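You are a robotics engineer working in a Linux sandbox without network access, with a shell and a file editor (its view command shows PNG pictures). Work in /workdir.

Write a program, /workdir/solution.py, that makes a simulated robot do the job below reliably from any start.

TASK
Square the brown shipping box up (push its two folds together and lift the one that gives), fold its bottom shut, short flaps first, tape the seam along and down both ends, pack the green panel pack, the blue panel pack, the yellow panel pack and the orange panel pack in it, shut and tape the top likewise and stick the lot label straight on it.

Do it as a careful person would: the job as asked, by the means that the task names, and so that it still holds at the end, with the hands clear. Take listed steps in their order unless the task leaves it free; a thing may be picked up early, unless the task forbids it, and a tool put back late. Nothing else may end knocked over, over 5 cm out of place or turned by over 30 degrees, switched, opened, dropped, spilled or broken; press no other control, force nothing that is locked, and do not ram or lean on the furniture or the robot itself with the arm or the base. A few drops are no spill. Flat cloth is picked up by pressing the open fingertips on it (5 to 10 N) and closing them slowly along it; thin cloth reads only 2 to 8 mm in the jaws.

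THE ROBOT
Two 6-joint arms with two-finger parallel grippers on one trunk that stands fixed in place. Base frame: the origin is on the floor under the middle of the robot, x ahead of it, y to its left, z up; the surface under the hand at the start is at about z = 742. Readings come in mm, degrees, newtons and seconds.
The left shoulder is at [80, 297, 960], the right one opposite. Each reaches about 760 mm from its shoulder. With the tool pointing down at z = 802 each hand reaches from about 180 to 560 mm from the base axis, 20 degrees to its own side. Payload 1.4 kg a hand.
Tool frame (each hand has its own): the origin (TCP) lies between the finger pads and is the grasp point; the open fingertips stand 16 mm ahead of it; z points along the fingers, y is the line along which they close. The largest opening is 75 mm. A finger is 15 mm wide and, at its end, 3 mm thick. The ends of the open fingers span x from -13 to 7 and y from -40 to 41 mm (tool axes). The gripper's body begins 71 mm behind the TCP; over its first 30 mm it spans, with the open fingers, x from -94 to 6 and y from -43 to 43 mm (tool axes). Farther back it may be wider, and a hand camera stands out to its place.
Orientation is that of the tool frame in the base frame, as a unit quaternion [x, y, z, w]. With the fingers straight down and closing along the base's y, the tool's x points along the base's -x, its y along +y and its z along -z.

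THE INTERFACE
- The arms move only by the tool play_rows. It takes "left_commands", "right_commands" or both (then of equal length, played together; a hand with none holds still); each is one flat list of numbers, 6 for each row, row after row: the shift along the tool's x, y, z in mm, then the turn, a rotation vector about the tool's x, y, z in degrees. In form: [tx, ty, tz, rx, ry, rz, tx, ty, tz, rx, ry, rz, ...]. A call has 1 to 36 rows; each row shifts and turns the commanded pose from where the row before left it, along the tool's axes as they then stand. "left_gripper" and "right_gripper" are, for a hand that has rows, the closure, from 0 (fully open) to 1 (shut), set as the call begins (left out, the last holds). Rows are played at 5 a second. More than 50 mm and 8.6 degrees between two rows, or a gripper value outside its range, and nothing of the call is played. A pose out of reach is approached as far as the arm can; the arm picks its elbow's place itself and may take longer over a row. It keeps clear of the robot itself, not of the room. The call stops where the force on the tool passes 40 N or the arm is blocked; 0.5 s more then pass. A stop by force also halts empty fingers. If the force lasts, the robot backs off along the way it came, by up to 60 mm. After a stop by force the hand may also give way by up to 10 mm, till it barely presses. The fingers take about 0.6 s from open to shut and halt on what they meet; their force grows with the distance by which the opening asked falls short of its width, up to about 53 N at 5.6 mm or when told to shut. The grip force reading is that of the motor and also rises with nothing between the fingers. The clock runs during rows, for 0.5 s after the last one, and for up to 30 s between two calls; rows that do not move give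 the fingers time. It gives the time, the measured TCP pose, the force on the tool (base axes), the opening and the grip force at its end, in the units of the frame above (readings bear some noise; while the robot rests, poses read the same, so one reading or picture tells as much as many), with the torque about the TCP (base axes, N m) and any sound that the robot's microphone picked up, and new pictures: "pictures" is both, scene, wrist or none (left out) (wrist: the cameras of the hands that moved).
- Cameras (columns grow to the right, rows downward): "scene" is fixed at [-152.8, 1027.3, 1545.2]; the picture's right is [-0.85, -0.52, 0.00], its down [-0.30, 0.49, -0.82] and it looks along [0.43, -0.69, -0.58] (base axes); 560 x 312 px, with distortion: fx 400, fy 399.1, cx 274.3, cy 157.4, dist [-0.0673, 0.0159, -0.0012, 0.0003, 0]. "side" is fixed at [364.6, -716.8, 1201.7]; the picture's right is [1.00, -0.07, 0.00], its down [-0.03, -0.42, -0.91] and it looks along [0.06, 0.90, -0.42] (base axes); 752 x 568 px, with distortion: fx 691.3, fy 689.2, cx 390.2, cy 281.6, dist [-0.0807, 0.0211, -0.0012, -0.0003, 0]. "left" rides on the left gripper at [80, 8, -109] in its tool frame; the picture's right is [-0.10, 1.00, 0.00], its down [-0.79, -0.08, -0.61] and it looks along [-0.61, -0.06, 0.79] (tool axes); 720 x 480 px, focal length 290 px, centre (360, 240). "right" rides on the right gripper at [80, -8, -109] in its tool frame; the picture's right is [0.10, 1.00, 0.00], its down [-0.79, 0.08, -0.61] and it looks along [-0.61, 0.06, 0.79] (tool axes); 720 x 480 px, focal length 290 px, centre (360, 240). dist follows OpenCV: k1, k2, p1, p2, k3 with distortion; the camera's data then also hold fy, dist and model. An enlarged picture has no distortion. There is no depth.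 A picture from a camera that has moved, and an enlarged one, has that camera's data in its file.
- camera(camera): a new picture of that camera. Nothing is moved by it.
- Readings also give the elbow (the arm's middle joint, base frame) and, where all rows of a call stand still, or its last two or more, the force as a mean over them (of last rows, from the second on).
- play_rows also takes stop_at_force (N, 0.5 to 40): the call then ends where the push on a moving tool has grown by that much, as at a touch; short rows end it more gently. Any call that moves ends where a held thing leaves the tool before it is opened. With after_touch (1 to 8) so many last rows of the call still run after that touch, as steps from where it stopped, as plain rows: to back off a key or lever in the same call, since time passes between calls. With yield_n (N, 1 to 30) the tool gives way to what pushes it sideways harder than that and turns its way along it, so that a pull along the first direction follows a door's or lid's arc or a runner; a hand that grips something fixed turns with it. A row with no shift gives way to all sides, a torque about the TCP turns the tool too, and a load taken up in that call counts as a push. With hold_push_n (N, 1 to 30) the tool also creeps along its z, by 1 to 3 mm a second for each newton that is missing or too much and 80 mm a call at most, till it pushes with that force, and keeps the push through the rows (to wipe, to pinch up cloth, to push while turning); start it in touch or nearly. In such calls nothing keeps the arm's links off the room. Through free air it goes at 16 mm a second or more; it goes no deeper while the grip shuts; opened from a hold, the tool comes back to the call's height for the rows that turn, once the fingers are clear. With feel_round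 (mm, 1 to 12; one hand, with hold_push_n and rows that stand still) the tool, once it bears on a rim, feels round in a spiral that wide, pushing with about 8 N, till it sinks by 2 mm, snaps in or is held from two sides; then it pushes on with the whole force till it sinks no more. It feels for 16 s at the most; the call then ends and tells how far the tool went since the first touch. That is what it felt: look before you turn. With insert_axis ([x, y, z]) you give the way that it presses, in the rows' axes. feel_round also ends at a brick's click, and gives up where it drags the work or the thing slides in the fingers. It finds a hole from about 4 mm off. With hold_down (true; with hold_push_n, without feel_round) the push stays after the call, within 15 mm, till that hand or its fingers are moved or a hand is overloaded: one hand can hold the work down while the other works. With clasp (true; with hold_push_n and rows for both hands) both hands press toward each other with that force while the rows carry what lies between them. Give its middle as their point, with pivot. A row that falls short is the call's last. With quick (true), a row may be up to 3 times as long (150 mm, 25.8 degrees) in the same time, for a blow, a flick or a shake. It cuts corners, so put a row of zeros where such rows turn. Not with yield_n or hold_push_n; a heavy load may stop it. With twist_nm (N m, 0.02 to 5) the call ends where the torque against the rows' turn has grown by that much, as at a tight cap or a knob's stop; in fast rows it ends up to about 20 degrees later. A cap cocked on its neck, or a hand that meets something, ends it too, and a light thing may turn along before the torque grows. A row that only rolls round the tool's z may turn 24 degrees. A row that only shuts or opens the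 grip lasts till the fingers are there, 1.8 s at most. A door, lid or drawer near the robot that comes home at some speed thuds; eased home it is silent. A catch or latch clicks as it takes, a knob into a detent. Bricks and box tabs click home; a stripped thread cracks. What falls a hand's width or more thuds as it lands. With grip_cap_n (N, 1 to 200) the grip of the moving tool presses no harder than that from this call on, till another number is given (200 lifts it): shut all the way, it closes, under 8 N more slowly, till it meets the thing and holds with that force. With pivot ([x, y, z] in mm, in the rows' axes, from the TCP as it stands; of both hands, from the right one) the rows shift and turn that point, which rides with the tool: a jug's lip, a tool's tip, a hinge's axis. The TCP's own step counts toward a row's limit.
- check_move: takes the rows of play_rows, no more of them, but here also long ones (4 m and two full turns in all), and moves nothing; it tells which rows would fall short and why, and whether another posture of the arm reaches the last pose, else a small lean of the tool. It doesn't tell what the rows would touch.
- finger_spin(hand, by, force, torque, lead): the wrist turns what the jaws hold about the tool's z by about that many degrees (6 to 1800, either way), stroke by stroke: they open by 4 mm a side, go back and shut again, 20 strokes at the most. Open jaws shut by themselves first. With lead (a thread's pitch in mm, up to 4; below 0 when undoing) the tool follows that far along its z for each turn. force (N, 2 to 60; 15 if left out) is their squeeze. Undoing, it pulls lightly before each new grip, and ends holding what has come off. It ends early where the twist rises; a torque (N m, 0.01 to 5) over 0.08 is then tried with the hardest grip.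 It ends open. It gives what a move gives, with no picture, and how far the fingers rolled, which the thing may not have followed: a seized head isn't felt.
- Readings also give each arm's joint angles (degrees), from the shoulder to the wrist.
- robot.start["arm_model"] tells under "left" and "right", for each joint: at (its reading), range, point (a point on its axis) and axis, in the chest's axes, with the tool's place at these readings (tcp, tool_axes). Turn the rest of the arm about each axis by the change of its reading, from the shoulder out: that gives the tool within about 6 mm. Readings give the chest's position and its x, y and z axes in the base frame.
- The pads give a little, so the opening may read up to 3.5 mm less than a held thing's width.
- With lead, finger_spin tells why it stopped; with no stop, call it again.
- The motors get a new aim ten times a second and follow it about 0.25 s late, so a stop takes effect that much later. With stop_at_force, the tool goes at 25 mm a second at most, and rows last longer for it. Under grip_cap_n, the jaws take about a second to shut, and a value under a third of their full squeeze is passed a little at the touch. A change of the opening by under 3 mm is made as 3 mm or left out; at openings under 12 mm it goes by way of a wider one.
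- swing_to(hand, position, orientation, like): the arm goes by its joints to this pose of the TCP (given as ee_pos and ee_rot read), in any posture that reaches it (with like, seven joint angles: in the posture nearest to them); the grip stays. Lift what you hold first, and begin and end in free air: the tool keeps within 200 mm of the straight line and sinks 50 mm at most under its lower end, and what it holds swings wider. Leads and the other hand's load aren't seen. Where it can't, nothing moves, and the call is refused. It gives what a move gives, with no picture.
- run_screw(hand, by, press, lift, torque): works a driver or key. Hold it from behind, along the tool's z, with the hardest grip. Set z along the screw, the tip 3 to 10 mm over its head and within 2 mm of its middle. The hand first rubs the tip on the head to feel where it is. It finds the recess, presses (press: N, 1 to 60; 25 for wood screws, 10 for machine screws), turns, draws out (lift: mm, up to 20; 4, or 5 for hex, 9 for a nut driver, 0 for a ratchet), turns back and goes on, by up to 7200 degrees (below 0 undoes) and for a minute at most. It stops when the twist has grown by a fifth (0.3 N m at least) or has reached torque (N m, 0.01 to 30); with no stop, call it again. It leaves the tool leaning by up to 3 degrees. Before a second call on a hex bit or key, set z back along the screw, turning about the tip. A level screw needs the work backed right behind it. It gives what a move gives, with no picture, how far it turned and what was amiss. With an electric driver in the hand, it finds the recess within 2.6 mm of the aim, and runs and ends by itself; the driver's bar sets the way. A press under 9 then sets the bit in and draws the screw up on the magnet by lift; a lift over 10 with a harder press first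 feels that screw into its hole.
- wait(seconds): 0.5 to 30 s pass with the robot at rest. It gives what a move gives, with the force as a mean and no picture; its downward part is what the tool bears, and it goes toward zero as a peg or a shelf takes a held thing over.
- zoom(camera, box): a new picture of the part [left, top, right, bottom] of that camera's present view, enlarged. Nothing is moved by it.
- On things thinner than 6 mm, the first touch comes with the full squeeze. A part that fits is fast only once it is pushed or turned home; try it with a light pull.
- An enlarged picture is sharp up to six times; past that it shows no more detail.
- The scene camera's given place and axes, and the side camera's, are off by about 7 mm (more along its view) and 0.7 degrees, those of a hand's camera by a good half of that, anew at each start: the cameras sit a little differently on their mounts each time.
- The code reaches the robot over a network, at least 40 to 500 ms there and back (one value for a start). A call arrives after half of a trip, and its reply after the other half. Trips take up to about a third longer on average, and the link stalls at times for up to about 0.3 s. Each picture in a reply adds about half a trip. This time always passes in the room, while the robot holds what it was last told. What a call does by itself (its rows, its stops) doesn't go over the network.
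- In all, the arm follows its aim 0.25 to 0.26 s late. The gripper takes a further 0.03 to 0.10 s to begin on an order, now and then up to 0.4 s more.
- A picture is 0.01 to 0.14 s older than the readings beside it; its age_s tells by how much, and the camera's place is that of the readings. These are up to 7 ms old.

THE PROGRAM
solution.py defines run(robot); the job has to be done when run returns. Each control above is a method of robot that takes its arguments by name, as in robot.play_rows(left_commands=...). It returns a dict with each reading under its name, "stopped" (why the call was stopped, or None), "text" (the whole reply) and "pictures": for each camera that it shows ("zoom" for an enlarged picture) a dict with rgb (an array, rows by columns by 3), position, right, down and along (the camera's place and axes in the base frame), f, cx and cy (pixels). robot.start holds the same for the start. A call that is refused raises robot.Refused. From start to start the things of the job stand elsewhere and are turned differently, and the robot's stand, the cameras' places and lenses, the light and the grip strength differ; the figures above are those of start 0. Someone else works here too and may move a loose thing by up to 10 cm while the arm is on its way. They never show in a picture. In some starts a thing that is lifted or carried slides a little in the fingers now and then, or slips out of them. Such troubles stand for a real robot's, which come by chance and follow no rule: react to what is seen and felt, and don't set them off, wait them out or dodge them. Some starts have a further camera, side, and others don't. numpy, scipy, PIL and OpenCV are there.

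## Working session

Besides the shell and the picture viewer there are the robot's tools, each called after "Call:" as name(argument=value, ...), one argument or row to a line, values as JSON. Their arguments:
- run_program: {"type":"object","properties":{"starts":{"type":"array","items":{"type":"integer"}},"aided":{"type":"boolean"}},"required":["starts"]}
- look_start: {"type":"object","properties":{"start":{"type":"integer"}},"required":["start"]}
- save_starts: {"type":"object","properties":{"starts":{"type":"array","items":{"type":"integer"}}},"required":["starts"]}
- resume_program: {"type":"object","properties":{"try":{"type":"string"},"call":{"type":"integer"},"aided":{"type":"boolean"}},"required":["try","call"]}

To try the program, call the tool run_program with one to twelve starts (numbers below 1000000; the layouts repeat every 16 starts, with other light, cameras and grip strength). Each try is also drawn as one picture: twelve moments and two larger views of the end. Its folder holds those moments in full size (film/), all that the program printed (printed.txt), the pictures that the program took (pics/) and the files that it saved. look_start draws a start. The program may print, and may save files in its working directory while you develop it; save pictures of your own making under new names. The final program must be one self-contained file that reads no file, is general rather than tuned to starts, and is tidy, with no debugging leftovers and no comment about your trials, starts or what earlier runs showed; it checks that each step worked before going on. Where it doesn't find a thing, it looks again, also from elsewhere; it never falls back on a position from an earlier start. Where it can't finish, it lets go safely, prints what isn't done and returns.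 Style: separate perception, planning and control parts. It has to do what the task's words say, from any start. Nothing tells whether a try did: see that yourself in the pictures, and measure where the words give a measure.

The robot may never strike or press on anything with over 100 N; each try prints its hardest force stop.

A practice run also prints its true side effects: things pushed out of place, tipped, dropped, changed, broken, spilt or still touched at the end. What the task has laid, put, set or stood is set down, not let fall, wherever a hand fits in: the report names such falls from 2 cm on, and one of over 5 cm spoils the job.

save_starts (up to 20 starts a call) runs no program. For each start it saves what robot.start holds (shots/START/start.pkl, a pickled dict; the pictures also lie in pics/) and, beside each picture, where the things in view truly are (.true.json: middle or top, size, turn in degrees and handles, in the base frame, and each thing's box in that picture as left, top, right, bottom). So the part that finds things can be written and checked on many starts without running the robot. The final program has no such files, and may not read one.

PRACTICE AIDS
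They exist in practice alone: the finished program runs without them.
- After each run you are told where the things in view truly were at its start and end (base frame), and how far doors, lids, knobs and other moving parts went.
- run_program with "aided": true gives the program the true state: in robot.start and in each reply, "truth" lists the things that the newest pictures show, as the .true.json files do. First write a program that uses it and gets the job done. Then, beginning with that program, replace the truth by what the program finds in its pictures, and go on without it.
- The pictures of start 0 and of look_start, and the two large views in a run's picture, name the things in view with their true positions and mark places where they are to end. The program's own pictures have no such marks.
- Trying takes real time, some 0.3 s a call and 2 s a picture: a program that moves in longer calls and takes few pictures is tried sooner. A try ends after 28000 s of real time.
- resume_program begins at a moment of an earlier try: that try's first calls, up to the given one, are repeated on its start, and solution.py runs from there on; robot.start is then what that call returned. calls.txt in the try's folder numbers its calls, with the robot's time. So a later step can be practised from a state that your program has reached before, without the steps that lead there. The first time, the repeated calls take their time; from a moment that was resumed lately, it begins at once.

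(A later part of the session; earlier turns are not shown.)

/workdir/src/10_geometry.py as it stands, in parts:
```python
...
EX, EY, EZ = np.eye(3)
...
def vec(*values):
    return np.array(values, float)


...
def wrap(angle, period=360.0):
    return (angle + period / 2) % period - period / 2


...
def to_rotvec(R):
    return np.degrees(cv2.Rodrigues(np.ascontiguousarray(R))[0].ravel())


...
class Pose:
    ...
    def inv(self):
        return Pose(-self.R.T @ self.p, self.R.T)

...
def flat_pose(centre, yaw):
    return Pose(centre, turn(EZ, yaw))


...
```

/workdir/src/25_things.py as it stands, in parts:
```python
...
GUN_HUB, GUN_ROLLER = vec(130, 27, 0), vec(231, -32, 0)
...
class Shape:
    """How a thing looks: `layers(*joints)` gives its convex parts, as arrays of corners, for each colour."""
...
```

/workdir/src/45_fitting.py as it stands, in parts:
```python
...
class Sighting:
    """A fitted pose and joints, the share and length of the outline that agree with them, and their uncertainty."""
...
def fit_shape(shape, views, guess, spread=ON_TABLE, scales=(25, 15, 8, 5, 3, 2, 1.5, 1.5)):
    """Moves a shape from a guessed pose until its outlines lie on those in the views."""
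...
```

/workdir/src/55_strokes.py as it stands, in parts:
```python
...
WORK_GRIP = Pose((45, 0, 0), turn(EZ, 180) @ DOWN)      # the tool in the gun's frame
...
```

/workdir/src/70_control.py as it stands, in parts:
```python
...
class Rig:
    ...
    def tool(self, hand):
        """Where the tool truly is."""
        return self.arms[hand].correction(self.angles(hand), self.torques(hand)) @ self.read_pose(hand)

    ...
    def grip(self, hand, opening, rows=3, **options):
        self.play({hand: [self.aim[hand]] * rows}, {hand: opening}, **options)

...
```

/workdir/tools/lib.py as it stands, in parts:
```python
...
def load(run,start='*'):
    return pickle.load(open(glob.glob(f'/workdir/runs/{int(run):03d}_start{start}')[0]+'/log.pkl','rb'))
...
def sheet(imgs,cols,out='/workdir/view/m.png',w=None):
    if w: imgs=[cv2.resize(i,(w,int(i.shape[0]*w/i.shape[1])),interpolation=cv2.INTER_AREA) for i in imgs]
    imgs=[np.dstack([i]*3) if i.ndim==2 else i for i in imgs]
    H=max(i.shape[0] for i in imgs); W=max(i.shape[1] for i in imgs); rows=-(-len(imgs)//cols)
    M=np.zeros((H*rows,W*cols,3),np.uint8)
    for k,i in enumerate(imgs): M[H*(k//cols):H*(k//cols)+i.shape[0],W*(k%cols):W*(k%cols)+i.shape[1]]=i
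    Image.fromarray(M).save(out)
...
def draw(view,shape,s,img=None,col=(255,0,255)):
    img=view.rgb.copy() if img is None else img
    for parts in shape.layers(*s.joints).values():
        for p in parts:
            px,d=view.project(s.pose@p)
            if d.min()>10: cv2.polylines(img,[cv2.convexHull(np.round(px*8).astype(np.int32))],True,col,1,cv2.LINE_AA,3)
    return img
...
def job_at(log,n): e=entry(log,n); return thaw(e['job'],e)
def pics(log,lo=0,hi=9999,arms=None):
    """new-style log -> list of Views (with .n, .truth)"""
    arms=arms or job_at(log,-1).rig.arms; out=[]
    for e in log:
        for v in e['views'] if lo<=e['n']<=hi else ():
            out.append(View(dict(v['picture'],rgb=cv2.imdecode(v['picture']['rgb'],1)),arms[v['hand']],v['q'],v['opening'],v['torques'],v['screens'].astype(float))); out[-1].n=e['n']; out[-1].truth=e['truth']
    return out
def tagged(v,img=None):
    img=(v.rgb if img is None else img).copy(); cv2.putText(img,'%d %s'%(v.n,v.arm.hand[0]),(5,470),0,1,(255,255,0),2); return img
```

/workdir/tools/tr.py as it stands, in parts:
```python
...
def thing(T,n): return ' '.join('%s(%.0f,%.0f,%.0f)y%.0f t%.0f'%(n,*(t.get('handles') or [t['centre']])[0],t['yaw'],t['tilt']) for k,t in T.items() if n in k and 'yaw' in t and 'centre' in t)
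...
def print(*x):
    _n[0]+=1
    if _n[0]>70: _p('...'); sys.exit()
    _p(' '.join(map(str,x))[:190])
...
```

```bash
cd /workdir && for r in "072 71" "072 75" "072 78" "073 80" "073 69" "073 94" "073 72" "073 67"; do echo $r; python3 tools/tp.py $r | grep overshoot | sed -e 's/roll_on//; s/ t90 F[0-9/]*//; s/skew[^ ]* //; s/gap[0-9]* //; s/overshoot right//' | head -6; done
```

```text
072 71
305  box 1,8,0 y-1 t91 F90/90 R 123,-3,-44 sw10 F-5,-0,4   1.04
307  box 3,7,-0 y-1 R 108,0,19 sw9 F-2,0,-2 rip  -4.12
314  box 6,9,0 y3 t91 F90/90 R -127,-2,-7 sw-48 F4,1,4 rip  4.55
563  box 0,-0,0 y-0 R 123,3,-44 sw10 F-5,0,4 rip  1.69
565  box 0,-0,0 y-0 R 106,8,19 sw9 F-1,-1,-3 rip  -5.72
572  box -0,1,2 y-0 t89 F90/90 R -127,5,-8 sw-47 F4,1,4 rip  -2.24
072 75
223  box 2,3,0 y-0 R 125,-2,-44 sw10 F-4,-0,4   -1.84
225  box 2,3,-0 y-0 R 110,3,21 sw9 F-1,-2,-1 rip  -6.54
232  box 10,2,-0 y3 R -125,-1,-4 sw-48 F4,-0,4 rip  10.51
498  box 2,1,0 y-0 R 125,-1,-43 sw10 F-6,-1,5 rip  -1.5
500  box 2,1,0 y-0 R 110,7,23 sw9 F-2,-1,-2 rip  -9.57
507  box 2,1,0 y-0 R -127,1,-6 sw-47 F4,0,4 rip  0.35
072 78
206  box -3,5,-0 y1 R 127,-8,-45 sw10 F-5,0,3 rip  0.44
208  box -3,5,-0 y1 R 113,-2,20 sw8 F-1,-1,-2 rip  -5.74
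215  box 4,5,-0 y2 R -121,-1,-6 sw-48 F3,-1,4 rip  8.43
463  box -5,3,0 y1 R 126,-4,-42 sw10 F-4,-0,3 rip  3.61
465  box -5,3,0 y1 R 113,1,21 sw9 F-1,0,-2 rip  -7.04
472  box -5,3,0 y1 R -122,2,-6 sw-47 F5,-0,4 rip  -1.59
073 80
185  box 5,-4,-0 y0 R 119,5,-42 sw10 F-5,-1,4 rip  0.76
187  box 5,-4,-0 y0 R 102,8,18 sw9 F-2,-0,-4 rip  -3.69
194  box 6,-3,-0 y0 R -130,4,-7 sw-47 F4,-1,3 rip  0.7
448  box 5,-3,0 y1 R 119,2,-45 sw10 F-5,-0,7 rip  1.49
450  box 5,-3,0 y1 R 102,7,18 sw9 F1,-0,-3 rip  -4.85
457  box 5,-3,0 y1 R -129,5,-9 sw-48 F5,0,3 rip  0.74
073 69
203  box 4,1,-0 y-0 R 122,3,-41 sw10 F-5,0,4 rip  -1.34
205  box 4,1,-0 y-0 R 101,4,20 sw9 F-1,-0,-3 rip  -5.55
212  box 12,1,-0 y2 R -128,2,-6 sw-49 F4,-0,3 rip  8.95
499  box 5,-1,0 y-0 R 121,5,-43 sw10 F-5,-1,4 rip  -0.33
501  box 5,-1,0 y-0 R 101,7,21 sw10 F-0,-0,-2 rip  -7.18
508  box 5,-1,0 y-0 R -130,1,-9 sw-47 F5,1,4 rip  -0.25
073 94
207  box -1,7,-0 y0 R 126,-10,-47 sw11 F-4,1,4   0.33
209  box -1,7,-0 y0 R 108,-6,15 sw10 F-1,-1,-2   -0.02
216  box 4,5,-0 y-1 R -117,-10,-6 sw-50 F4,1,3   11.55
255  box -1,7,-0 y1 R 128,-9,-44 sw10 F-6,1,4 rip  -2.22
257  box -1,7,-0 y1 R 112,-4,19 sw8 F-2,-1,-3 rip  -4.71
264  box -1,7,-0 y1 R -122,-3,-6 sw-48 F5,-2,3 rip  2.46
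073 72
199  box 5,4,-0 y1 R 123,-6,-44 sw10 F-4,-0,6   -2.34
201  box 5,4,-0 y1 R 105,-0,22 sw8 F-1,0,-3 rip  -7.85
208  box 11,3,-0 y3 R -127,-1,-9 sw-49 F4,-1,4 rip, rip  9.55
436  box 1,-0,0 y1 R 122,1,-44 sw10 F-5,1,3 rip  2.26
438  box 1,-0,0 y1 R 124,-19,-20 sw7 F-3,1,3   33.41
445  box -87,-9,0 y-5 R 44,-21,17 sw-61 F-3,-1,-0   80.29
073 67
181  box 3,7,-0 y0 R 122,-5,-41 sw10 F-5,-2,3 rip  -0.16
183  box 3,7,-0 y0 R 104,-5,18 sw10 F-2,-1,-2 rip  -3.55
190  box 15,2,0 y8 R -127,10,-6 sw-49 F3,-1,4 rip  12.86
247  box 11,8,-0 y-1 R 122,-3,-40 sw9 F-6,-1,4 rip  -7.75
249  box 11,8,-0 y-1 R 96,-6,18 sw9 F-1,-0,-2 rip  -3.17
256  box 11,8,-0 y-1 R -126,-13,-6 sw-49 F4,-0,4 rip  9.61
```

```bash
cd /workdir && python3 tools/tp.py 073 94 198 260 | sed -e 's/overshoot right//' | cut -c1-130; python3 tools/tr.py 073 94 219 226
```

```text
201 travel  box -1,4,-0 y0 t90 F52/50 L -56,-2,83 F-2,-1,-1 lean30 gap319 
202 lay_tap box -1,3,-0 y0 t90 F90/88 L -64,-2,7 F2,1,-15 lean29 gap324 
203 grip    box -1,7,-0 y0 t90 F90/90 L -63,-10,6 F0,1,-12 lean29 gap338 
204 travel  box -1,7,-0 y0 t90 F90/90 R 149,-12,-44 sw10 skew-0/0 F-1,1,2 gap198 
205 look    box -1,7,-0 y0 t90 F90/90 R 149,-12,-44 sw10 skew-0/0 F-0,0,4 gap199 
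207 roll_on box -1,7,-0 y0 t90 F90/90 R 126,-10,-47 sw11 skew-1/0 F-4,1,4 gap174   0.33
208 roll_on box -1,7,-0 y0 t90 F90/90 R 126,-11,-16 sw11 skew-1/1 F1,1,4 gap169 
209 roll_on box -1,7,-0 y0 t90 F90/90 R 108,-6,15 sw10 skew-1/-0 F-1,-1,-2 gap141   -0.02
210 roll_on box -1,7,-0 y0 t90 F90/90 R 57,-4,15 sw4 skew-1/-1 F-2,-1,-3 gap91 
211 lay_tap box -1,7,-0 y0 t90 F67/90 L -58,-11,30 F0,1,1 lean30 gap89 
212 travel  box -2,5,-0 y-1 t90 F53/90 L -36,52,32 F1,-0,0 lean60 gap83 
213 lay_tap box -2,5,-0 y-1 t90 F53/90 L -37,55,7 F1,1,-14 lean59 gap84 
214 lay_tap box -2,5,-0 y-1 t90 F53/90 R -85,-10,16 sw-38 skew-1/0 F-1,1,-2 gap29 
215 lay_tap box -2,5,-0 y-1 t90 F53/90 R -92,-12,16 sw-39 skew-1/0 F-0,-0,4 gap28 
216 roll_on box 4,5,-0 y-1 t90 F53/90 R -117,-10,-6 sw-50 skew-1/0 F4,1,3 gap32   11.55
217 roll_on box 10,6,-0 y0 t90 F53/90 R -149,-5,-39 sw-36 skew-0/-0 F-1,1,6 gap37 
218 lay_tap box 7,0,-0 y2 t90 F53/53 L -46,61,25 F-0,1,1 lean60 gap42 
219 travel  box 7,0,-0 y2 t90 F53/53 L -384,166,85 F-0,1,0 lean0 gap113 
220 lay_tap box 7,0,-0 y2 t90 F53/53 R -157,7,47 sw-36 skew-2/0 F-0,0,5 gap104 
249 travel  box -1,4,-0 y1 t90 F53/53 L -58,-5,82 F-1,0,-1 lean30 gap285 
250 lay_tap box -1,5,-0 y1 t90 F90/89 L -66,-5,7 F2,-1,-16 lean28 gap294 
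251 grip    box -1,7,-0 y1 t90 F90/90 L -65,-10,6 F2,0,-12 lean29 gap308 
252 travel  box -1,7,-0 y1 t90 F90/90 R 151,-9,-39 sw10 skew-0/-0 F-2,-1,5 gap201 
253 look    box -1,7,-0 y1 t90 F90/90 R 151,-9,-39 sw9 skew-0/-0 F0,0,4 gap201 
255 roll_on box -1,7,-0 y1 t90 F90/90 R 128,-9,-44 sw10 skew-0/-0 F-6,1,4 gap177 rip  -2.22
256 roll_on box -1,7,-0 y1 t90 F90/90 R 128,-11,-17 sw10 skew-1/0 F3,1,5 gap172 rip
257 roll_on box -1,7,-0 y1 t90 F90/90 R 112,-4,19 sw8 skew-2/-1 F-2,-1,-3 gap145 rip  -4.71
258 roll_on box -1,7,-0 y1 t90 F90/90 R 55,-5,20 sw4 skew-2/-1 F-1,-1,-3 gap89 rip, rip
259 lay_tap box -1,7,-0 y1 t90 F90/90 L -58,-8,30 F0,0,1 lean30 gap88 
260 travel  box -1,7,-0 y1 t90 F90/90 L -39,48,27 F2,2,-0 lean54 gap80 
219 560s tape>lay_tape>travel L   mid(408,-24,868)y-43 t90 w88 B94/94/53/53 T-0/-0/-1/-1
221 571s set_down>go>travel R   mid(410,-38,868)y-46 t90 w87 B94/94/53/53 T-0/-0/-1/-1
222 572s set_down>go>travel R   mid(410,-38,868)y-46 t90 w87 B94/94/53/53 T-0/-0/2/-1
       PRINT Trying again: something holds the right arm back.
226 578s recover>set_down>check_load    
       conf [ 447.8 -500.4  829.9] -116.3 [] share 0.63 doubt 4.63 | load [48.5  0.1 16.6] [  19.4    0.1 -178.8]
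```

```bash
cd /workdir && python3 tools/tr.py 073 94 190 228 -a -t gun | cut -c1-170 | head -70
```

```text
190 471s tape>take>look R   gun(442,-496,769)y-117 t0
191 471s tape>take    
       see tape gun [ 441.9 -498.7  769.7] -117.3 [] share 0.97 doubt 1.36
192 475s tape>take R   
193 476s tape>take>settle R   
194 477s tape>take>settle R   
195 480s tape>take>grip R   gun(442,-495,769)y-117 t0
196 482s tape>take R   gun(442,-490,791)y-118 t6
197 485s tape R   gun(443,-489,882)y-117 t11
       need look at the work 20.0
198 486s watch_box>go>travel L   gun(443,-489,883)y-117 t11
199 487s see_box>watch_box>look L   
200 487s tape>see_box>watch_box    
       see box [402.4 -18.7 919.4] -45.5 [-0.9 79.4 79.8 51.4 46.4] share 0.97 doubt 1.78 | need hold the box for taping 18.65
201 491s lay_tape>go>travel L   
202 496s tape>lay_tape L   
203 498s tape>lay_tape>grip L   
204 506s lay_tape>go>travel R   gun(569,-159,1103)y86 t102
205 507s lay_tape>check_load>look R   
206 507s tape>lay_tape>check_load    
       conf [ 557.  -175.3 1095.5] 97.7 [] share 0.75 doubt 5.5 | load [43.5  0.2  8.9] [  12.6    0.1 -179.4]
207 511s tape>lay_tape>roll_on R   gun(553,-145,1098)y115 t93
       ov right 0.33
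208 515s tape>lay_tape>roll_on R   gun(553,-145,1129)y111 t94
209 519s tape>lay_tape>roll_on R   gun(538,-128,1159)y110 t94
       ov right -0.02
210 522s tape>lay_tape>roll_on R   gun(486,-76,1165)y85 t95
211 525s tape>lay_tape L   gun(486,-77,1165)y85 t95
212 529s lay_tape>go>travel L   gun(486,-76,1165)y87 t94
213 533s tape>lay_tape L   
214 541s tape>lay_tape R   gun(269,143,1137)y-42 t92
215 544s tape>lay_tape R   gun(260,151,1136)y-42 t92
216 548s tape>lay_tape>roll_on R   gun(219,192,1086)y-42 t92
       ov right 11.55
217 554s tape>lay_tape>roll_on R   gun(238,175,1087)y-39 t92
218 556s tape>lay_tape L   
219 560s tape>lay_tape>travel L   gun(238,176,1087)y-39 t92
220 563s tape>lay_tape R   gun(228,187,1172)y-40 t92
221 571s set_down>go>travel R   gun(512,-466,923)y-97 t43
222 572s set_down>go>travel R   gun(481,-482,835)y-110 t17
       PRINT Trying again: something holds the right arm back.
223 576s recover LR   gun(470,-484,894)y-109 t32
224 577s set_down>go>travel R   gun(451,-489,822)y-115 t13
225 578s set_down>check_load>look R   
226 578s recover>set_down>check_load    
       conf [ 447.8 -500.4  829.9] -116.3 [] share 0.63 doubt 4.63 | load [48.5  0.1 16.6] [  19.4    0.1 -178.8]
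227 581s recover>set_down R   gun(448,-493,777)y-116 t4
228 583s recover>set_down R   gun(450,-493,770)y-117 t2
```

```bash
cd /workdir && cat > /tmp/c.py <<'E'
exec(open('/workdir/tools/lib.py').read())
def true_box(T):
    b=T['box']; mid=(np.array(b['centre'])+T['box back wall']['centre'])/2
    return flat_pose(mid+EZ*50.5,wrap(b['yaw']+60,180)-60)
for r,s in [(72,71),(72,75),(72,78),(73,80),(73,69),(73,94),(73,72),(73,67),(73,79)]:
    L=load(r,s); first=True
    for k,e in enumerate(L):
        if 'lay_tape' in e['where'] and any(x.startswith('load') for x in e['say']):
            f=L[k+1]; T=f['truth']; G=[v for n,v in T.items() if 'gun' in n][0]; B=true_box(T); g=job_at(L,f['n']).rig; grip=g.loads['right'].grip; d=WORK_GRIP.inv()@grip
            print(s,f['n'],B.inv()@np.array(G.get('centre',G.get('middle'))),'tilt',G['tilt'],'grip',d.p,to_rotvec(d.R),'roller shift',grip.inv()@GUN_ROLLER-WORK_GRIP.inv()@GUN_ROLLER,f['right_grasp_force'],e['say'][0][-22:])
print(G)
E
python3 /tmp/c.py; cat src/45_fitting.py | sed -n 1,75p
```

```text
71 305 [199.1  -4.6  82.5] tilt 92 grip [-1.1 -0.2  1.9] [ 0.  -0.5 -0.1] roller shift [ 1.   0.7 -3.6] 52.8  share 0.93 doubt 4.08
71 563 [198.7   1.4  82.5] tilt 91 grip [0.7 0.  0.3] [-0.   0.2  0. ] roller shift [-0.6 -0.1  0.3] 53.0  share 0.93 doubt 3.33
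75 223 [199.1  -3.9  81. ] tilt 93 grip [-2.1 -0.2  2.4] [-0.  -1.3 -0.1] roller shift [ 1.9  0.5 -6.8] 50.4  share 0.92 doubt 5.23
75 498 [198.1  -3.4  79.5] tilt 92 grip [-1.4  0.1  2.2] [ 0.  -0.4  0.1] roller shift [ 1.4 -0.2 -3.4] 49.7 ] share 0.92 doubt 4.5
78 206 [198.6  -8.4  81.5] tilt 93 grip [-2.5 -0.   3. ] [-0.  -2.2 -0.1] roller shift [  2.2   0.3 -10.1] 56.8  share 0.85 doubt 3.44
78 463 [197.6  -2.1  84.5] tilt 94 grip [-2.7 -0.2  3.8] [-0.  -3.1 -0.2] roller shift [  2.1   0.8 -14.1] 57.6  share 0.93 doubt 4.07
80 185 [198.7   2.1  84.5] tilt 90 grip [ 0.3 -0.2 -0.5] [-0.1  0.6 -0.1] roller shift [-0.4  0.6  2.5] 53.3 ] share 0.94 doubt 4.3
80 448 [199.   -0.9  81.5] tilt 91 grip [ 1.4 -0.  -0.4] [-0.  -0.3 -0. ] roller shift [-1.4  0.1 -0.6] 53.4  share 0.93 doubt 3.96
80 495 [196.3   0.3  84.5] tilt 92 grip [ 1.7  0.  -0. ] [-0.  -0.2  0. ] roller shift [-1.7 -0.1 -0.8] 52.7  share 0.93 doubt 4.16
80 543 [198.7   1.5  82.5] tilt 91 grip [0.7 0.1 0.2] [0.  0.4 0. ] roller shift [-0.7 -0.2  1. ] 52.9  share 0.93 doubt 3.84
69 203 [198.3  -3.9  84.5] tilt 91 grip [ 0.5 -0.   0.3] [ 0.1  0.8 -0.1] roller shift [-0.5  0.2  2.3] 55.0  share 0.93 doubt 3.98
69 499 [198.3   1.4  81.5] tilt 91 grip [ 0.5 -0.1  0.4] [ 0.   0.3 -0.1] roller shift [-0.6  0.2  0.7] 55.1  share 0.92 doubt 3.13
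94 207 [199.1  16.6  84.5] tilt 93 grip [-1.5 -0.2 -8.9] [ 0.   8.  -0.1] roller shift [-1.7  0.6 35. ] 56.9 ] share 0.75 doubt 5.5
94 255 [197.1  -8.2  82.5] tilt 92 grip [-0.8 -0.   3.5] [-0.  -1.7  0. ] roller shift [ 0.7  0.  -9.1] 56.9  share 0.85 doubt 3.16
94 561 [198.9  -5.9  81.5] tilt 94 grip [-7.4 -0.1  0.9] [-0.1 -0.5 -0.1] roller shift [ 7.3  0.4 -2.6] 56.6  share 0.93 doubt 4.02
72 199 [197.5  -9.3  79.5] tilt 91 grip [-0.   0.2  0.4] [-0.  -0.7  0.1] roller shift [ 0.1 -0.5 -2.5] 57.8  share 0.93 doubt 4.15
72 436 [199.1  -1.6  79.5] tilt 92 grip [ 0.3 -0.   1.7] [ 0.  -1.3 -0. ] roller shift [-0.4  0.1 -6. ] 58.1  share 0.92 doubt 4.08
67 181 [197.8  -5.4  86.5] tilt 92 grip [-0.7 -0.   1.4] [ 0.   0.3 -0. ] roller shift [ 0.7  0.1 -0.5] 50.2  share 0.93 doubt 4.23
67 247 [195.6  -5.1  89.5] tilt 92 grip [-1.3  0.   1.8] [ 0.  -0.2  0. ] roller shift [ 1.3 -0.1 -2.6] 49.8  share 0.93 doubt 4.43
67 299 [195.9  -4.   88.5] tilt 92 grip [-0.9 -0.1  1.5] [ 0.1  0.1 -0. ] roller shift [ 0.9  0.1 -1.3] 50.0  share 0.93 doubt 4.42
79 207 [198.3  -2.5  81.5] tilt 92 grip [-0.2 -0.1  1.7] [-0.  -1.3 -0.1] roller shift [ 0.1  0.2 -5.9] 52.2  share 0.85 doubt 5.02
79 466 [198.4  -3.1  79.5] tilt 92 grip [-0.5 -0.1  2.1] [-0.  -0.8 -0. ] roller shift [ 0.4  0.2 -4.7] 51.6  share 0.93 doubt 4.53
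{'name': 'red tape gun', 'centre': [538.0, -164.0, 924.0], 'size': [307.0, 125.0, 58.0], 'yaw': 119.0, 'tilt': 92, 'foot_top_z': [762.0, 1086.0], 'handles': [[534.0, -164.0, 1019.0]]}
# ======================================================================================
# Perception: fitting shapes to coloured outlines
# ======================================================================================

ON_TABLE = vec(60, 60, 1.5, 0, 0, 30)       # how far a thing may have shifted and turned, in its own axes
IN_FINGERS = vec(12, 1, 6, 1, 8, 1)
OUTLINE_TOLERANCE = 3.0


class Sighting:
    """A fitted pose and joints, the share and length of the outline that agree with them, and their uncertainty."""

    def __init__(self, pose, joints, share, length, doubt):
        self.pose, self.joints, self.share, self.length, self.doubt = pose, joints, share, length, doubt

    def sound(self, share=.6, doubt=3.0):
        return self.share >= share and self.doubt <= doubt


def outline_samples(view, parts, known):
    """Points on the visible outline of a union of convex parts: their weights on the corners, and the mm that each stands for."""
    pixels, depths = view.project(np.vstack(parts))
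    starts = np.cumsum([0] + [len(part) for part in parts])
    hulls = [start + cv2.convexHull(pixels[start:end].astype(np.float32), returnPoints=False)[:, 0]
             for start, end in zip(starts, starts[1:]) if depths[start:end].min() > 10]
    covered = np.zeros_like(known)
    weights, lengths = [np.zeros((0, len(pixels)))], []
    for hull in hulls:
        cv2.fillConvexPoly(covered, np.round(np.clip(pixels[hull], -9000, 9000)).astype(np.int32), 1)
        for i, j in zip(hull, np.roll(hull, 1)):
            length = np.linalg.norm(pixels[i] - pixels[j]) * np.sqrt(depths[i] * depths[j]) / view.f
            count = int(np.clip(length / 7, 1, 16))
            part = (np.arange(count) + .5) / count
            weights.append(np.zeros((count, len(pixels))))
            weights[-1][:, i], weights[-1][:, j] = part, 1 - part
            lengths += [length / count] * count
    weights = np.vstack(weights)
    seen = view.sample(known * (1 - cv2.erode(covered, np.ones((5, 5)))), weights @ np.vstack(parts)) > .9
    return weights[seen], np.array(lengths)[seen]


def fit_shape(shape, views, guess, spread=ON_TABLE, scales=(25, 15, 8, 5, 3, 2, 1.5, 1.5)):
    """Moves a shape from a guessed pose until its outlines lie on those in the views."""
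    spreads = np.r_[spread, shape.spreads]
    basis = np.diag(spreads)[spreads > 0]

    def placed(state):
        change = state @ basis
        pose, joints = guess @ Pose(change[:3], from_rotvec(change[3:6])), shape.joints + change[6:]
        return pose, joints, {colour: [pose @ part for part in parts] for colour, parts in shape.layers(*joints).items()}

    state, probe = np.zeros(len(basis)), np.diag(.4 / spreads[spreads > 0])
    for scale in scales:
        variants = [placed(state + change)[2] for change in np.vstack([0 * state, probe])]
        misses, lengths = [], []
        for colour, parts in variants[0].items():
            corners = np.array([np.vstack(variant[colour]) for variant in variants])
            for view in views:
                distance, known = view.outline(colour)
                weights, length = outline_samples(view, parts, known)
                misses.append(view.sample(distance, weights @ corners) * view.project(weights @ corners[0])[1] / view.f)
                lengths.append(length)
        misses, lengths = np.hstack(misses), np.concatenate(lengths)
        slopes = (misses[1:] - misses[0]) / np.diag(probe)[:, None]
        weighted = slopes * lengths / 30 / (1 + (misses[0] / scale) ** 2) ** 2 / (scale / 1.5) ** 2
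        covariance = np.linalg.inv(weighted @ slopes.T + np.eye(len(state)))
        state = state - covariance @ (weighted @ misses[0] + state)
    agreeing = lengths @ (np.abs(misses[0]) < OUTLINE_TOLERANCE)
    doubt = np.sqrt(np.diag(basis.T @ covariance @ basis)[:6].max())
    return Sighting(*placed(state)[:2], agreeing / max(lengths.sum(), 1), agreeing, doubt)


class Chart:
    """A top view of the table's reachable part, as a grid of cells."""
```

```bash
cd /workdir && cat > /tmp/d.py <<'E'
exec(open('/workdir/tools/lib.py').read())
ims=[]
for r,s,n in [(73,94,205),(73,94,253),(72,78,461),(73,94,225)]:
    L=load(r,s); v=pics(L,n,n)[0]; j=job_at(L,n+2); ld=j.rig.loads['right']
    im=draw(v,ld.thing.shape,Sighting(v.tool@ld.grip.inv(),[],0,0,0))
    im=draw(v,ld.thing.shape,Sighting(v.tool@WORK_GRIP.inv(),[],0,0,0),im,(0,255,255)); ims.append(tagged(v,im))
sheet(ims,2)
E
python3 /tmp/d.py
```

```text
(no output)
```

View /workdir/view/m.png

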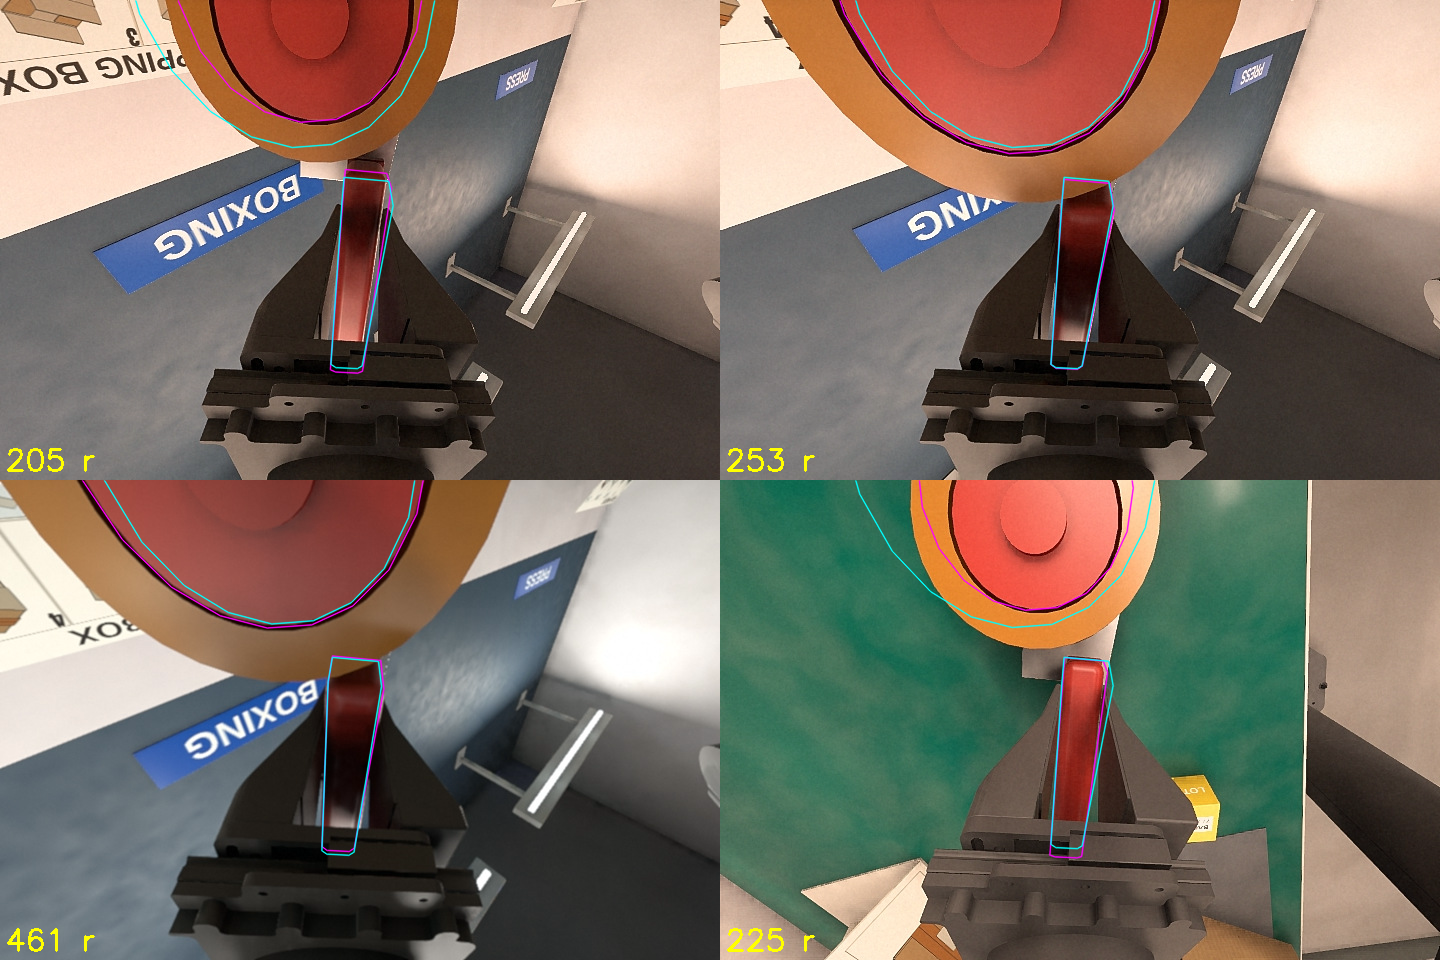

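```bash
cd /workdir && cat > /tmp/d.py <<'E'
exec(open('/workdir/tools/lib.py').read())
ims=[]
for r,s in [(72,75),(72,78),(73,80),(73,94),(73,79),(73,69)]:
    L=load(r,s)
    for k,e in enumerate(L):
        if 'check_load' in e['where'] and e['views']:
            v=pics(L,e['n'],e['n'])[0]; ld=job_at(L,e['n']-2).rig.loads[v.arm.hand]
            if not ld: continue
            gun=ld.thing.name=='tape gun'
            if gun and 'lay_tape' not in e['where'] and s!=94: continue
            grip=WORK_GRIP if gun and ld.grip.p[0]>30 else ld.grip
            shape = Shape({c: [grip.inv() @ p for p in parts] for c, parts in ld.thing.shape.layers().items()})
            o='%d %d %s'%(s,e['n'],ld.thing.name[:4])
            for sp in (vec(12,1,8,0,0,0),vec(20,1,20,0,15,0)):
                g=fit_shape(shape,[v],v.tool,sp); d=v.tool.inv()@g.pose; o+=' | %5.1f %5.1f r%5.1f sh%.2f'%(d.p[0],d.p[2],to_rotvec(d.R)[1],g.share)
            T=[t for n,t in e['truth'].items() if ld.thing.name in n][0]
            print(o,'tilt',T['tilt'])
E
python3 /tmp/d.py
```

```text
75 67 yell |  -1.7  -2.8 r  0.0 sh0.83 |  -2.2  -2.7 r  1.4 sh0.81 tilt 2
75 221 tape |   0.8  -3.5 r  0.0 sh0.92 |   0.7  -6.4 r -1.9 sh0.92 tilt 92
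75 292 gree |  -5.1  -4.2 r  0.0 sh0.58 |  -8.1  -1.8 r -3.3 sh0.63 tilt 3
75 311 gree |  -0.7  -1.2 r  0.0 sh0.54 |   0.8   1.3 r  6.7 sh0.58 tilt 1
75 315 gree |  -0.7   1.0 r  0.0 sh0.52 |  -2.3  -2.2 r -8.7 sh0.57 tilt 14
75 338 blue |  -0.6  -2.1 r  0.0 sh0.68 |  -0.5  -2.2 r -0.0 sh0.68 tilt 2
75 342 blue |   0.6  -1.5 r  0.0 sh0.52 |  -1.3   1.1 r -2.2 sh0.52 tilt 16
75 364 yell |  -1.5  -2.0 r  0.0 sh0.88 |  -2.3  -1.6 r  1.9 sh0.91 tilt 1
75 368 yell |  -0.1   0.2 r  0.0 sh0.78 |  -1.9   0.7 r -4.2 sh0.65 tilt 15
75 387 oran |  -2.2   0.3 r  0.0 sh0.82 |  -2.4  -0.4 r  1.3 sh0.82 tilt 1
75 407 oran |  -0.7  -0.2 r  0.0 sh0.94 |  -0.8  -0.5 r  0.5 sh0.94 tilt 1
75 411 oran |  -0.6   1.7 r  0.0 sh0.74 |  -0.8   2.0 r  0.9 sh0.78 tilt 15
75 496 tape |   1.2  -3.0 r  0.0 sh0.92 |   1.6  -5.5 r -1.1 sh0.92 tilt 92
78 51 yell |  -0.2  -1.7 r  0.0 sh0.81 |  -1.2  -0.3 r  1.9 sh0.81 tilt 0
78 204 tape |   1.3  -5.3 r  0.0 sh0.90 |   1.7  -6.9 r -0.3 sh0.93 tilt 91
78 274 gree |   0.3   3.3 r  0.0 sh0.72 |   4.4  -2.0 r  2.8 sh0.72 tilt 7
78 293 gree |  -1.2   2.9 r  0.0 sh0.53 |   0.4   8.1 r  9.7 sh0.56 tilt 1
78 297 gree |  -0.1  -1.0 r  0.0 sh0.42 |  -2.2   0.2 r -6.0 sh0.42 tilt 14
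78 320 blue |  -1.2   0.0 r  0.0 sh0.72 |  -2.6   2.6 r  2.4 sh0.69 tilt 1
78 324 blue |  -1.8   3.0 r  0.0 sh0.42 |  -2.4   3.8 r -0.2 sh0.41 tilt 14
78 345 yell |  -0.6  -1.0 r  0.0 sh0.80 |  -1.1  -0.7 r  1.3 sh0.80 tilt 0
78 349 yell |  -0.6   2.1 r  0.0 sh0.80 |  -0.8   3.4 r  3.0 sh0.79 tilt 15
78 372 oran |  -3.8   0.4 r  0.0 sh0.78 |  -3.9   0.3 r  0.4 sh0.78 tilt 1
78 376 oran |  -0.6   1.2 r  0.0 sh0.70 |  -1.2   3.0 r  2.0 sh0.70 tilt 16
78 461 tape |   0.3  -6.2 r  0.0 sh0.90 |   0.6  -7.4 r -0.3 sh0.93 tilt 91
80 183 tape |  -0.3   0.6 r  0.0 sh0.94 |  -0.5   1.6 r  0.2 sh0.94 tilt 91
80 252 gree |  -0.6   1.8 r  0.0 sh0.58 |   1.2   6.1 r  9.5 sh0.62 tilt 0
80 257 gree |  -1.0   1.2 r  0.0 sh0.44 |  -2.1   0.7 r -4.4 sh0.44 tilt 16
80 279 blue |  -1.0  -0.7 r  0.0 sh0.75 |  -1.6   0.7 r  0.9 sh0.76 tilt 0
80 283 blue |  -1.0   1.7 r  0.0 sh0.57 |  -1.1   2.0 r -0.4 sh0.57 tilt 15
80 305 yell |  -1.3   2.4 r  0.0 sh0.73 |  -1.7   1.9 r  1.3 sh0.74 tilt 2
80 310 yell |  -0.1   0.3 r  0.0 sh0.74 |  -0.1   0.2 r  0.1 sh0.74 tilt 2
80 331 yell |  -2.8   2.6 r  0.0 sh0.74 |  -3.0   2.4 r  0.6 sh0.74 tilt 2
80 335 yell |  -1.0   1.8 r  0.0 sh0.86 |  -2.3   4.0 r -1.6 sh0.69 tilt 14
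80 358 oran |  -0.5   4.6 r  0.0 sh0.76 |  -0.7   4.5 r  0.5 sh0.76 tilt 1
80 362 oran |   0.1   0.9 r  0.0 sh0.80 |  -1.7   5.1 r  2.1 sh0.84 tilt 15
80 446 tape |  -1.4  -0.5 r  0.0 sh0.93 |  -1.0   0.5 r  1.1 sh0.93 tilt 91
80 493 tape |  -1.8  -0.7 r  0.0 sh0.93 |  -1.5   0.0 r  0.7 sh0.93 tilt 91
80 541 tape |  -0.8  -0.2 r  0.0 sh0.93 |  -0.6   0.3 r  0.5 sh0.93 tilt 91
94 61 yell |   0.3  -2.6 r  0.0 sh0.73 |   0.3  -3.0 r  0.6 sh0.73 tilt 0
94 180 tape |   6.0  -1.5 r  0.0 sh0.89 |   5.6   0.8 r  6.7 sh1.00 tilt 11
94 205 tape |   6.3   4.6 r  0.0 sh0.61 |  -5.2  22.3 r-10.8 sh0.95 tilt 102
94 225 tape |   2.5  -0.8 r  0.0 sh0.42 |  -9.3  21.2 r-13.2 sh0.73 tilt 13
94 253 tape |  -1.1  -5.4 r  0.0 sh0.93 |  -0.7  -8.1 r -1.6 sh0.93 tilt 91
94 271 tape |  -0.1  -4.4 r  0.0 sh0.93 |  -0.4  -9.2 r -3.0 sh0.93 tilt 2
94 321 gree |   0.0   1.1 r  0.0 sh0.57 |  -3.2   5.5 r -1.2 sh0.54 tilt 4
94 374 gree |  -3.0   1.9 r  0.0 sh0.53 |  -2.2   5.3 r  6.0 sh0.56 tilt 1
94 378 gree |  -0.5   0.0 r  0.0 sh0.49 |  -1.4   1.3 r -0.9 sh0.48 tilt 14
94 401 blue |  -0.4   0.4 r  0.0 sh0.73 |  -1.0   0.7 r  1.6 sh0.72 tilt 1
94 405 blue |  -1.3   2.4 r  0.0 sh0.48 |  -2.0   3.6 r -0.5 sh0.51 tilt 14
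94 426 yell |   0.4  -2.5 r  0.0 sh0.75 |   0.4  -2.9 r  0.6 sh0.75 tilt 1
94 430 yell |  -0.6   0.9 r  0.0 sh0.87 |  -1.3   2.5 r -0.1 sh0.87 tilt 15
94 451 oran |  -1.1  -2.7 r  0.0 sh0.69 |  -1.0  -3.2 r  0.6 sh0.69 tilt 2
94 471 oran |  -1.1  -3.0 r  0.0 sh0.72 |  -0.8  -3.3 r -0.5 sh0.72 tilt 1
94 475 oran |   0.2   0.1 r  0.0 sh0.71 |  -1.2   4.8 r  3.3 sh0.75 tilt 16
94 559 tape |   6.1  -0.3 r  0.0 sh0.93 |   5.4  -7.7 r -4.5 sh1.00 tilt 93
94 576 tape |   8.3  -2.8 r  0.0 sh0.93 |   8.7  -4.1 r -0.1 sh0.93 tilt 2
94 621 tape |   0.1  -4.9 r  0.0 sh0.93 |   0.4  -9.9 r -2.5 sh0.93 tilt 1
94 648 tape |   6.7   1.8 r  0.0 sh0.28 |   6.8  14.9 r-15.7 sh1.00 tilt 20
79 205 tape |  -0.5  -3.2 r  0.0 sh0.93 |  -0.8  -7.9 r -3.0 sh0.93 tilt 92
79 278 gree |  -2.2  -1.3 r  0.0 sh0.57 |   0.4   3.1 r 10.9 sh0.62 tilt 2
79 282 gree |  -0.7  -0.1 r  0.0 sh0.42 |  -1.8  -2.9 r -6.9 sh0.52 tilt 13
79 304 blue |  -0.4  -1.7 r  0.0 sh0.76 |  -1.1  -0.1 r  1.0 sh0.76 tilt 0
79 308 blue |  -0.4   0.6 r  0.0 sh0.52 |  -1.5   2.2 r -1.1 sh0.52 tilt 15
79 331 yell |  -3.2   0.2 r  0.0 sh0.76 |  -3.3  -0.2 r  0.7 sh0.77 tilt 0
79 335 yell |  -0.7   1.2 r  0.0 sh0.84 |  -1.3   2.0 r -0.7 sh0.84 tilt 15
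79 356 oran |  -0.8   2.5 r  0.0 sh0.85 |  -2.0   7.8 r  3.5 sh0.78 tilt 2
79 376 oran |   0.9   0.3 r  0.0 sh0.89 |   1.9  -0.3 r -2.3 sh0.88 tilt 2
79 380 oran |  -0.1   1.5 r  0.0 sh0.87 |  -0.1   1.3 r  0.8 sh0.87 tilt 17
79 464 tape |   0.2  -3.4 r  0.0 sh0.93 |   0.4  -7.2 r -2.0 sh0.92 tilt 92
69 55 oran |   0.7   3.2 r  0.0 sh0.75 |   0.4   3.4 r  1.1 sh0.74 tilt 1
69 201 tape |  -0.5   0.2 r  0.0 sh0.93 |  -0.0  -1.1 r -0.7 sh0.92 tilt 92
69 271 gree |  -1.8  -2.2 r  0.0 sh0.85 |  -3.8   0.5 r -2.7 sh0.85 tilt 0
69 275 gree |  -0.1  -0.7 r  0.0 sh0.39 |  -0.2  -0.5 r -0.3 sh0.39 tilt 15
69 296 blue |  -1.5   0.8 r  0.0 sh0.85 |  -1.5   0.9 r  0.0 sh0.85 tilt 0
69 316 blue |   0.4  -0.8 r  0.0 sh0.73 |   0.6  -0.4 r -1.0 sh0.73 tilt 1
69 320 blue |  -0.4   0.7 r  0.0 sh0.56 |  -1.7   2.8 r -1.3 sh0.58 tilt 16
69 340 yell |   0.9   1.1 r  0.0 sh0.81 |   0.7   1.6 r  0.1 sh0.81 tilt 2
69 344 yell |   0.1   0.2 r  0.0 sh0.84 |   0.0   0.1 r  0.2 sh0.84 tilt 17
69 367 oran |  -0.1   1.4 r  0.0 sh0.78 |  -0.8   2.6 r  1.3 sh0.79 tilt 0
69 407 oran |  -2.3   1.0 r  0.0 sh0.84 |  -2.5   0.6 r  1.0 sh0.84 tilt 1
69 411 oran |   0.5  -0.0 r  0.0 sh0.77 |   0.4  -0.1 r  0.8 sh0.79 tilt 15
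69 497 tape |   0.0  -1.3 r  0.0 sh0.92 |  -0.0  -1.8 r -0.3 sh0.92 tilt 92
```

```bash
cd /workdir && python3 tools/tr.py 073 79 88 112 -a | cut -c1-190 | head -50; cat tools/jumps.py | head -30
```

```text
88 187s see_box>watch_box>look LR   box(455,17,744)y-92 t0 w88 B1/-0/0/-0 T0/-0/0/0
89 187s square>see_box>watch_box    
       see box [455.   16.7 741.6] -92.4 [88.4] share 0.96 doubt 0.62
       STEP 2 stand it bottom up
       need look at the work 20.0
90 188s watch_box>go>travel L   
       need look at the work 20.0
91 188s watch_box>go>travel R   
92 189s see_box>watch_box>look LR   
93 189s stand_up>see_box>watch_box    
       see box [455.2  17.4 741.8] -92.6 [88.2] share 0.96 doubt 0.51 | need stand the box up 18.62
94 194s perform>go>travel L   
95 200s perform>go>travel R   
96 201s perform>confirm_box>look LR   
97 201s move_box>perform>confirm_box    
       conf [454.   20.9 742.8] -90.5 [88.5] share 0.4 doubt 2.78
       see box [446.5  25.3 741.3] -94.5 [85.6] share 0.68 doubt 2.7
       PRINT Trying again: the box has moved.
98 204s recover LR   
       need look at the work 20.0
99 208s watch_box>go>travel L   
       need look at the work 20.0
100 211s watch_box>go>travel R   
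101 212s see_box>watch_box>look LR   
102 212s stand_up>see_box>watch_box    
       see box [454.8  16.5 741.7] -92.1 [88.5] share 0.9 doubt 0.51 | need stand the box up 20.0
103 217s perform>go>travel L   
104 223s perform>go>travel R   
105 223s perform>confirm_box>look LR   
106 223s move_box>perform>confirm_box    
       conf [457.4  19.9 742.5] -87.4 [86.8] share 0.37 doubt 2.83
       see box [446.6  25.5 741.2] -94.8 [85.9] share 0.67 doubt 2.63
       PRINT Trying again: the box has moved.
107 226s recover LR   
       need look at the work 20.0
108 230s watch_box>go>travel L   
       need look at the work 20.0
109 234s watch_box>go>travel R   
110 234s see_box>watch_box>look LR   
111 234s stand_up>see_box>watch_box    
       see box [455.   15.6 741.5] -92.3 [88.8] share 0.9 doubt 0.47 | need stand the box up 20.0
112 240s perform>go>travel L   
import glob,pickle,numpy as np,os,sys
for d in sorted(glob.glob('/workdir/runs/*')):
    if int(d.split('/')[-1][:3])<int(sys.argv[1]) or not os.path.exists(d+'/log.pkl'): continue
    L=pickle.load(open(d+'/log.pkl','rb')); last={}
    if 'fresh' not in L[0]: continue
    for i,e in enumerate(L):
        if e.get('stopped') and 'left the tool' in e['stopped']: print(d[-11:],e['n'],'SLIP',e['where'],e['stopped'][:40],[round(e[h+'_ee_pos'][2]) for h in('left','right')])
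        for k in e['fresh']:
            if not(k.endswith('pack') or k in('red tape gun','label feeder','box left wall','boxing leaflet')): continue
            c=np.array(e['truth'][k]['centre'])
            if k in last and np.linalg.norm(c-last[k][0])>(20 if 'box ' in k else 6) and abs(c[2]-last[k][0][2])<3 and (c[2]<775 or 'feeder' in k or 'box' in k):
                W=[w for x in L[last[k][1]+1:i+1] for w in x['where']]
                if not any(w in W for w in ('set_down','perform','raise_fold','part_folds')if k!='label feeder'): print(d[-11:],L[last[k][1]]['n'],e['n'],k,last[k][0],c,e['where'][-4:])
            last[k]=(c,i)
```

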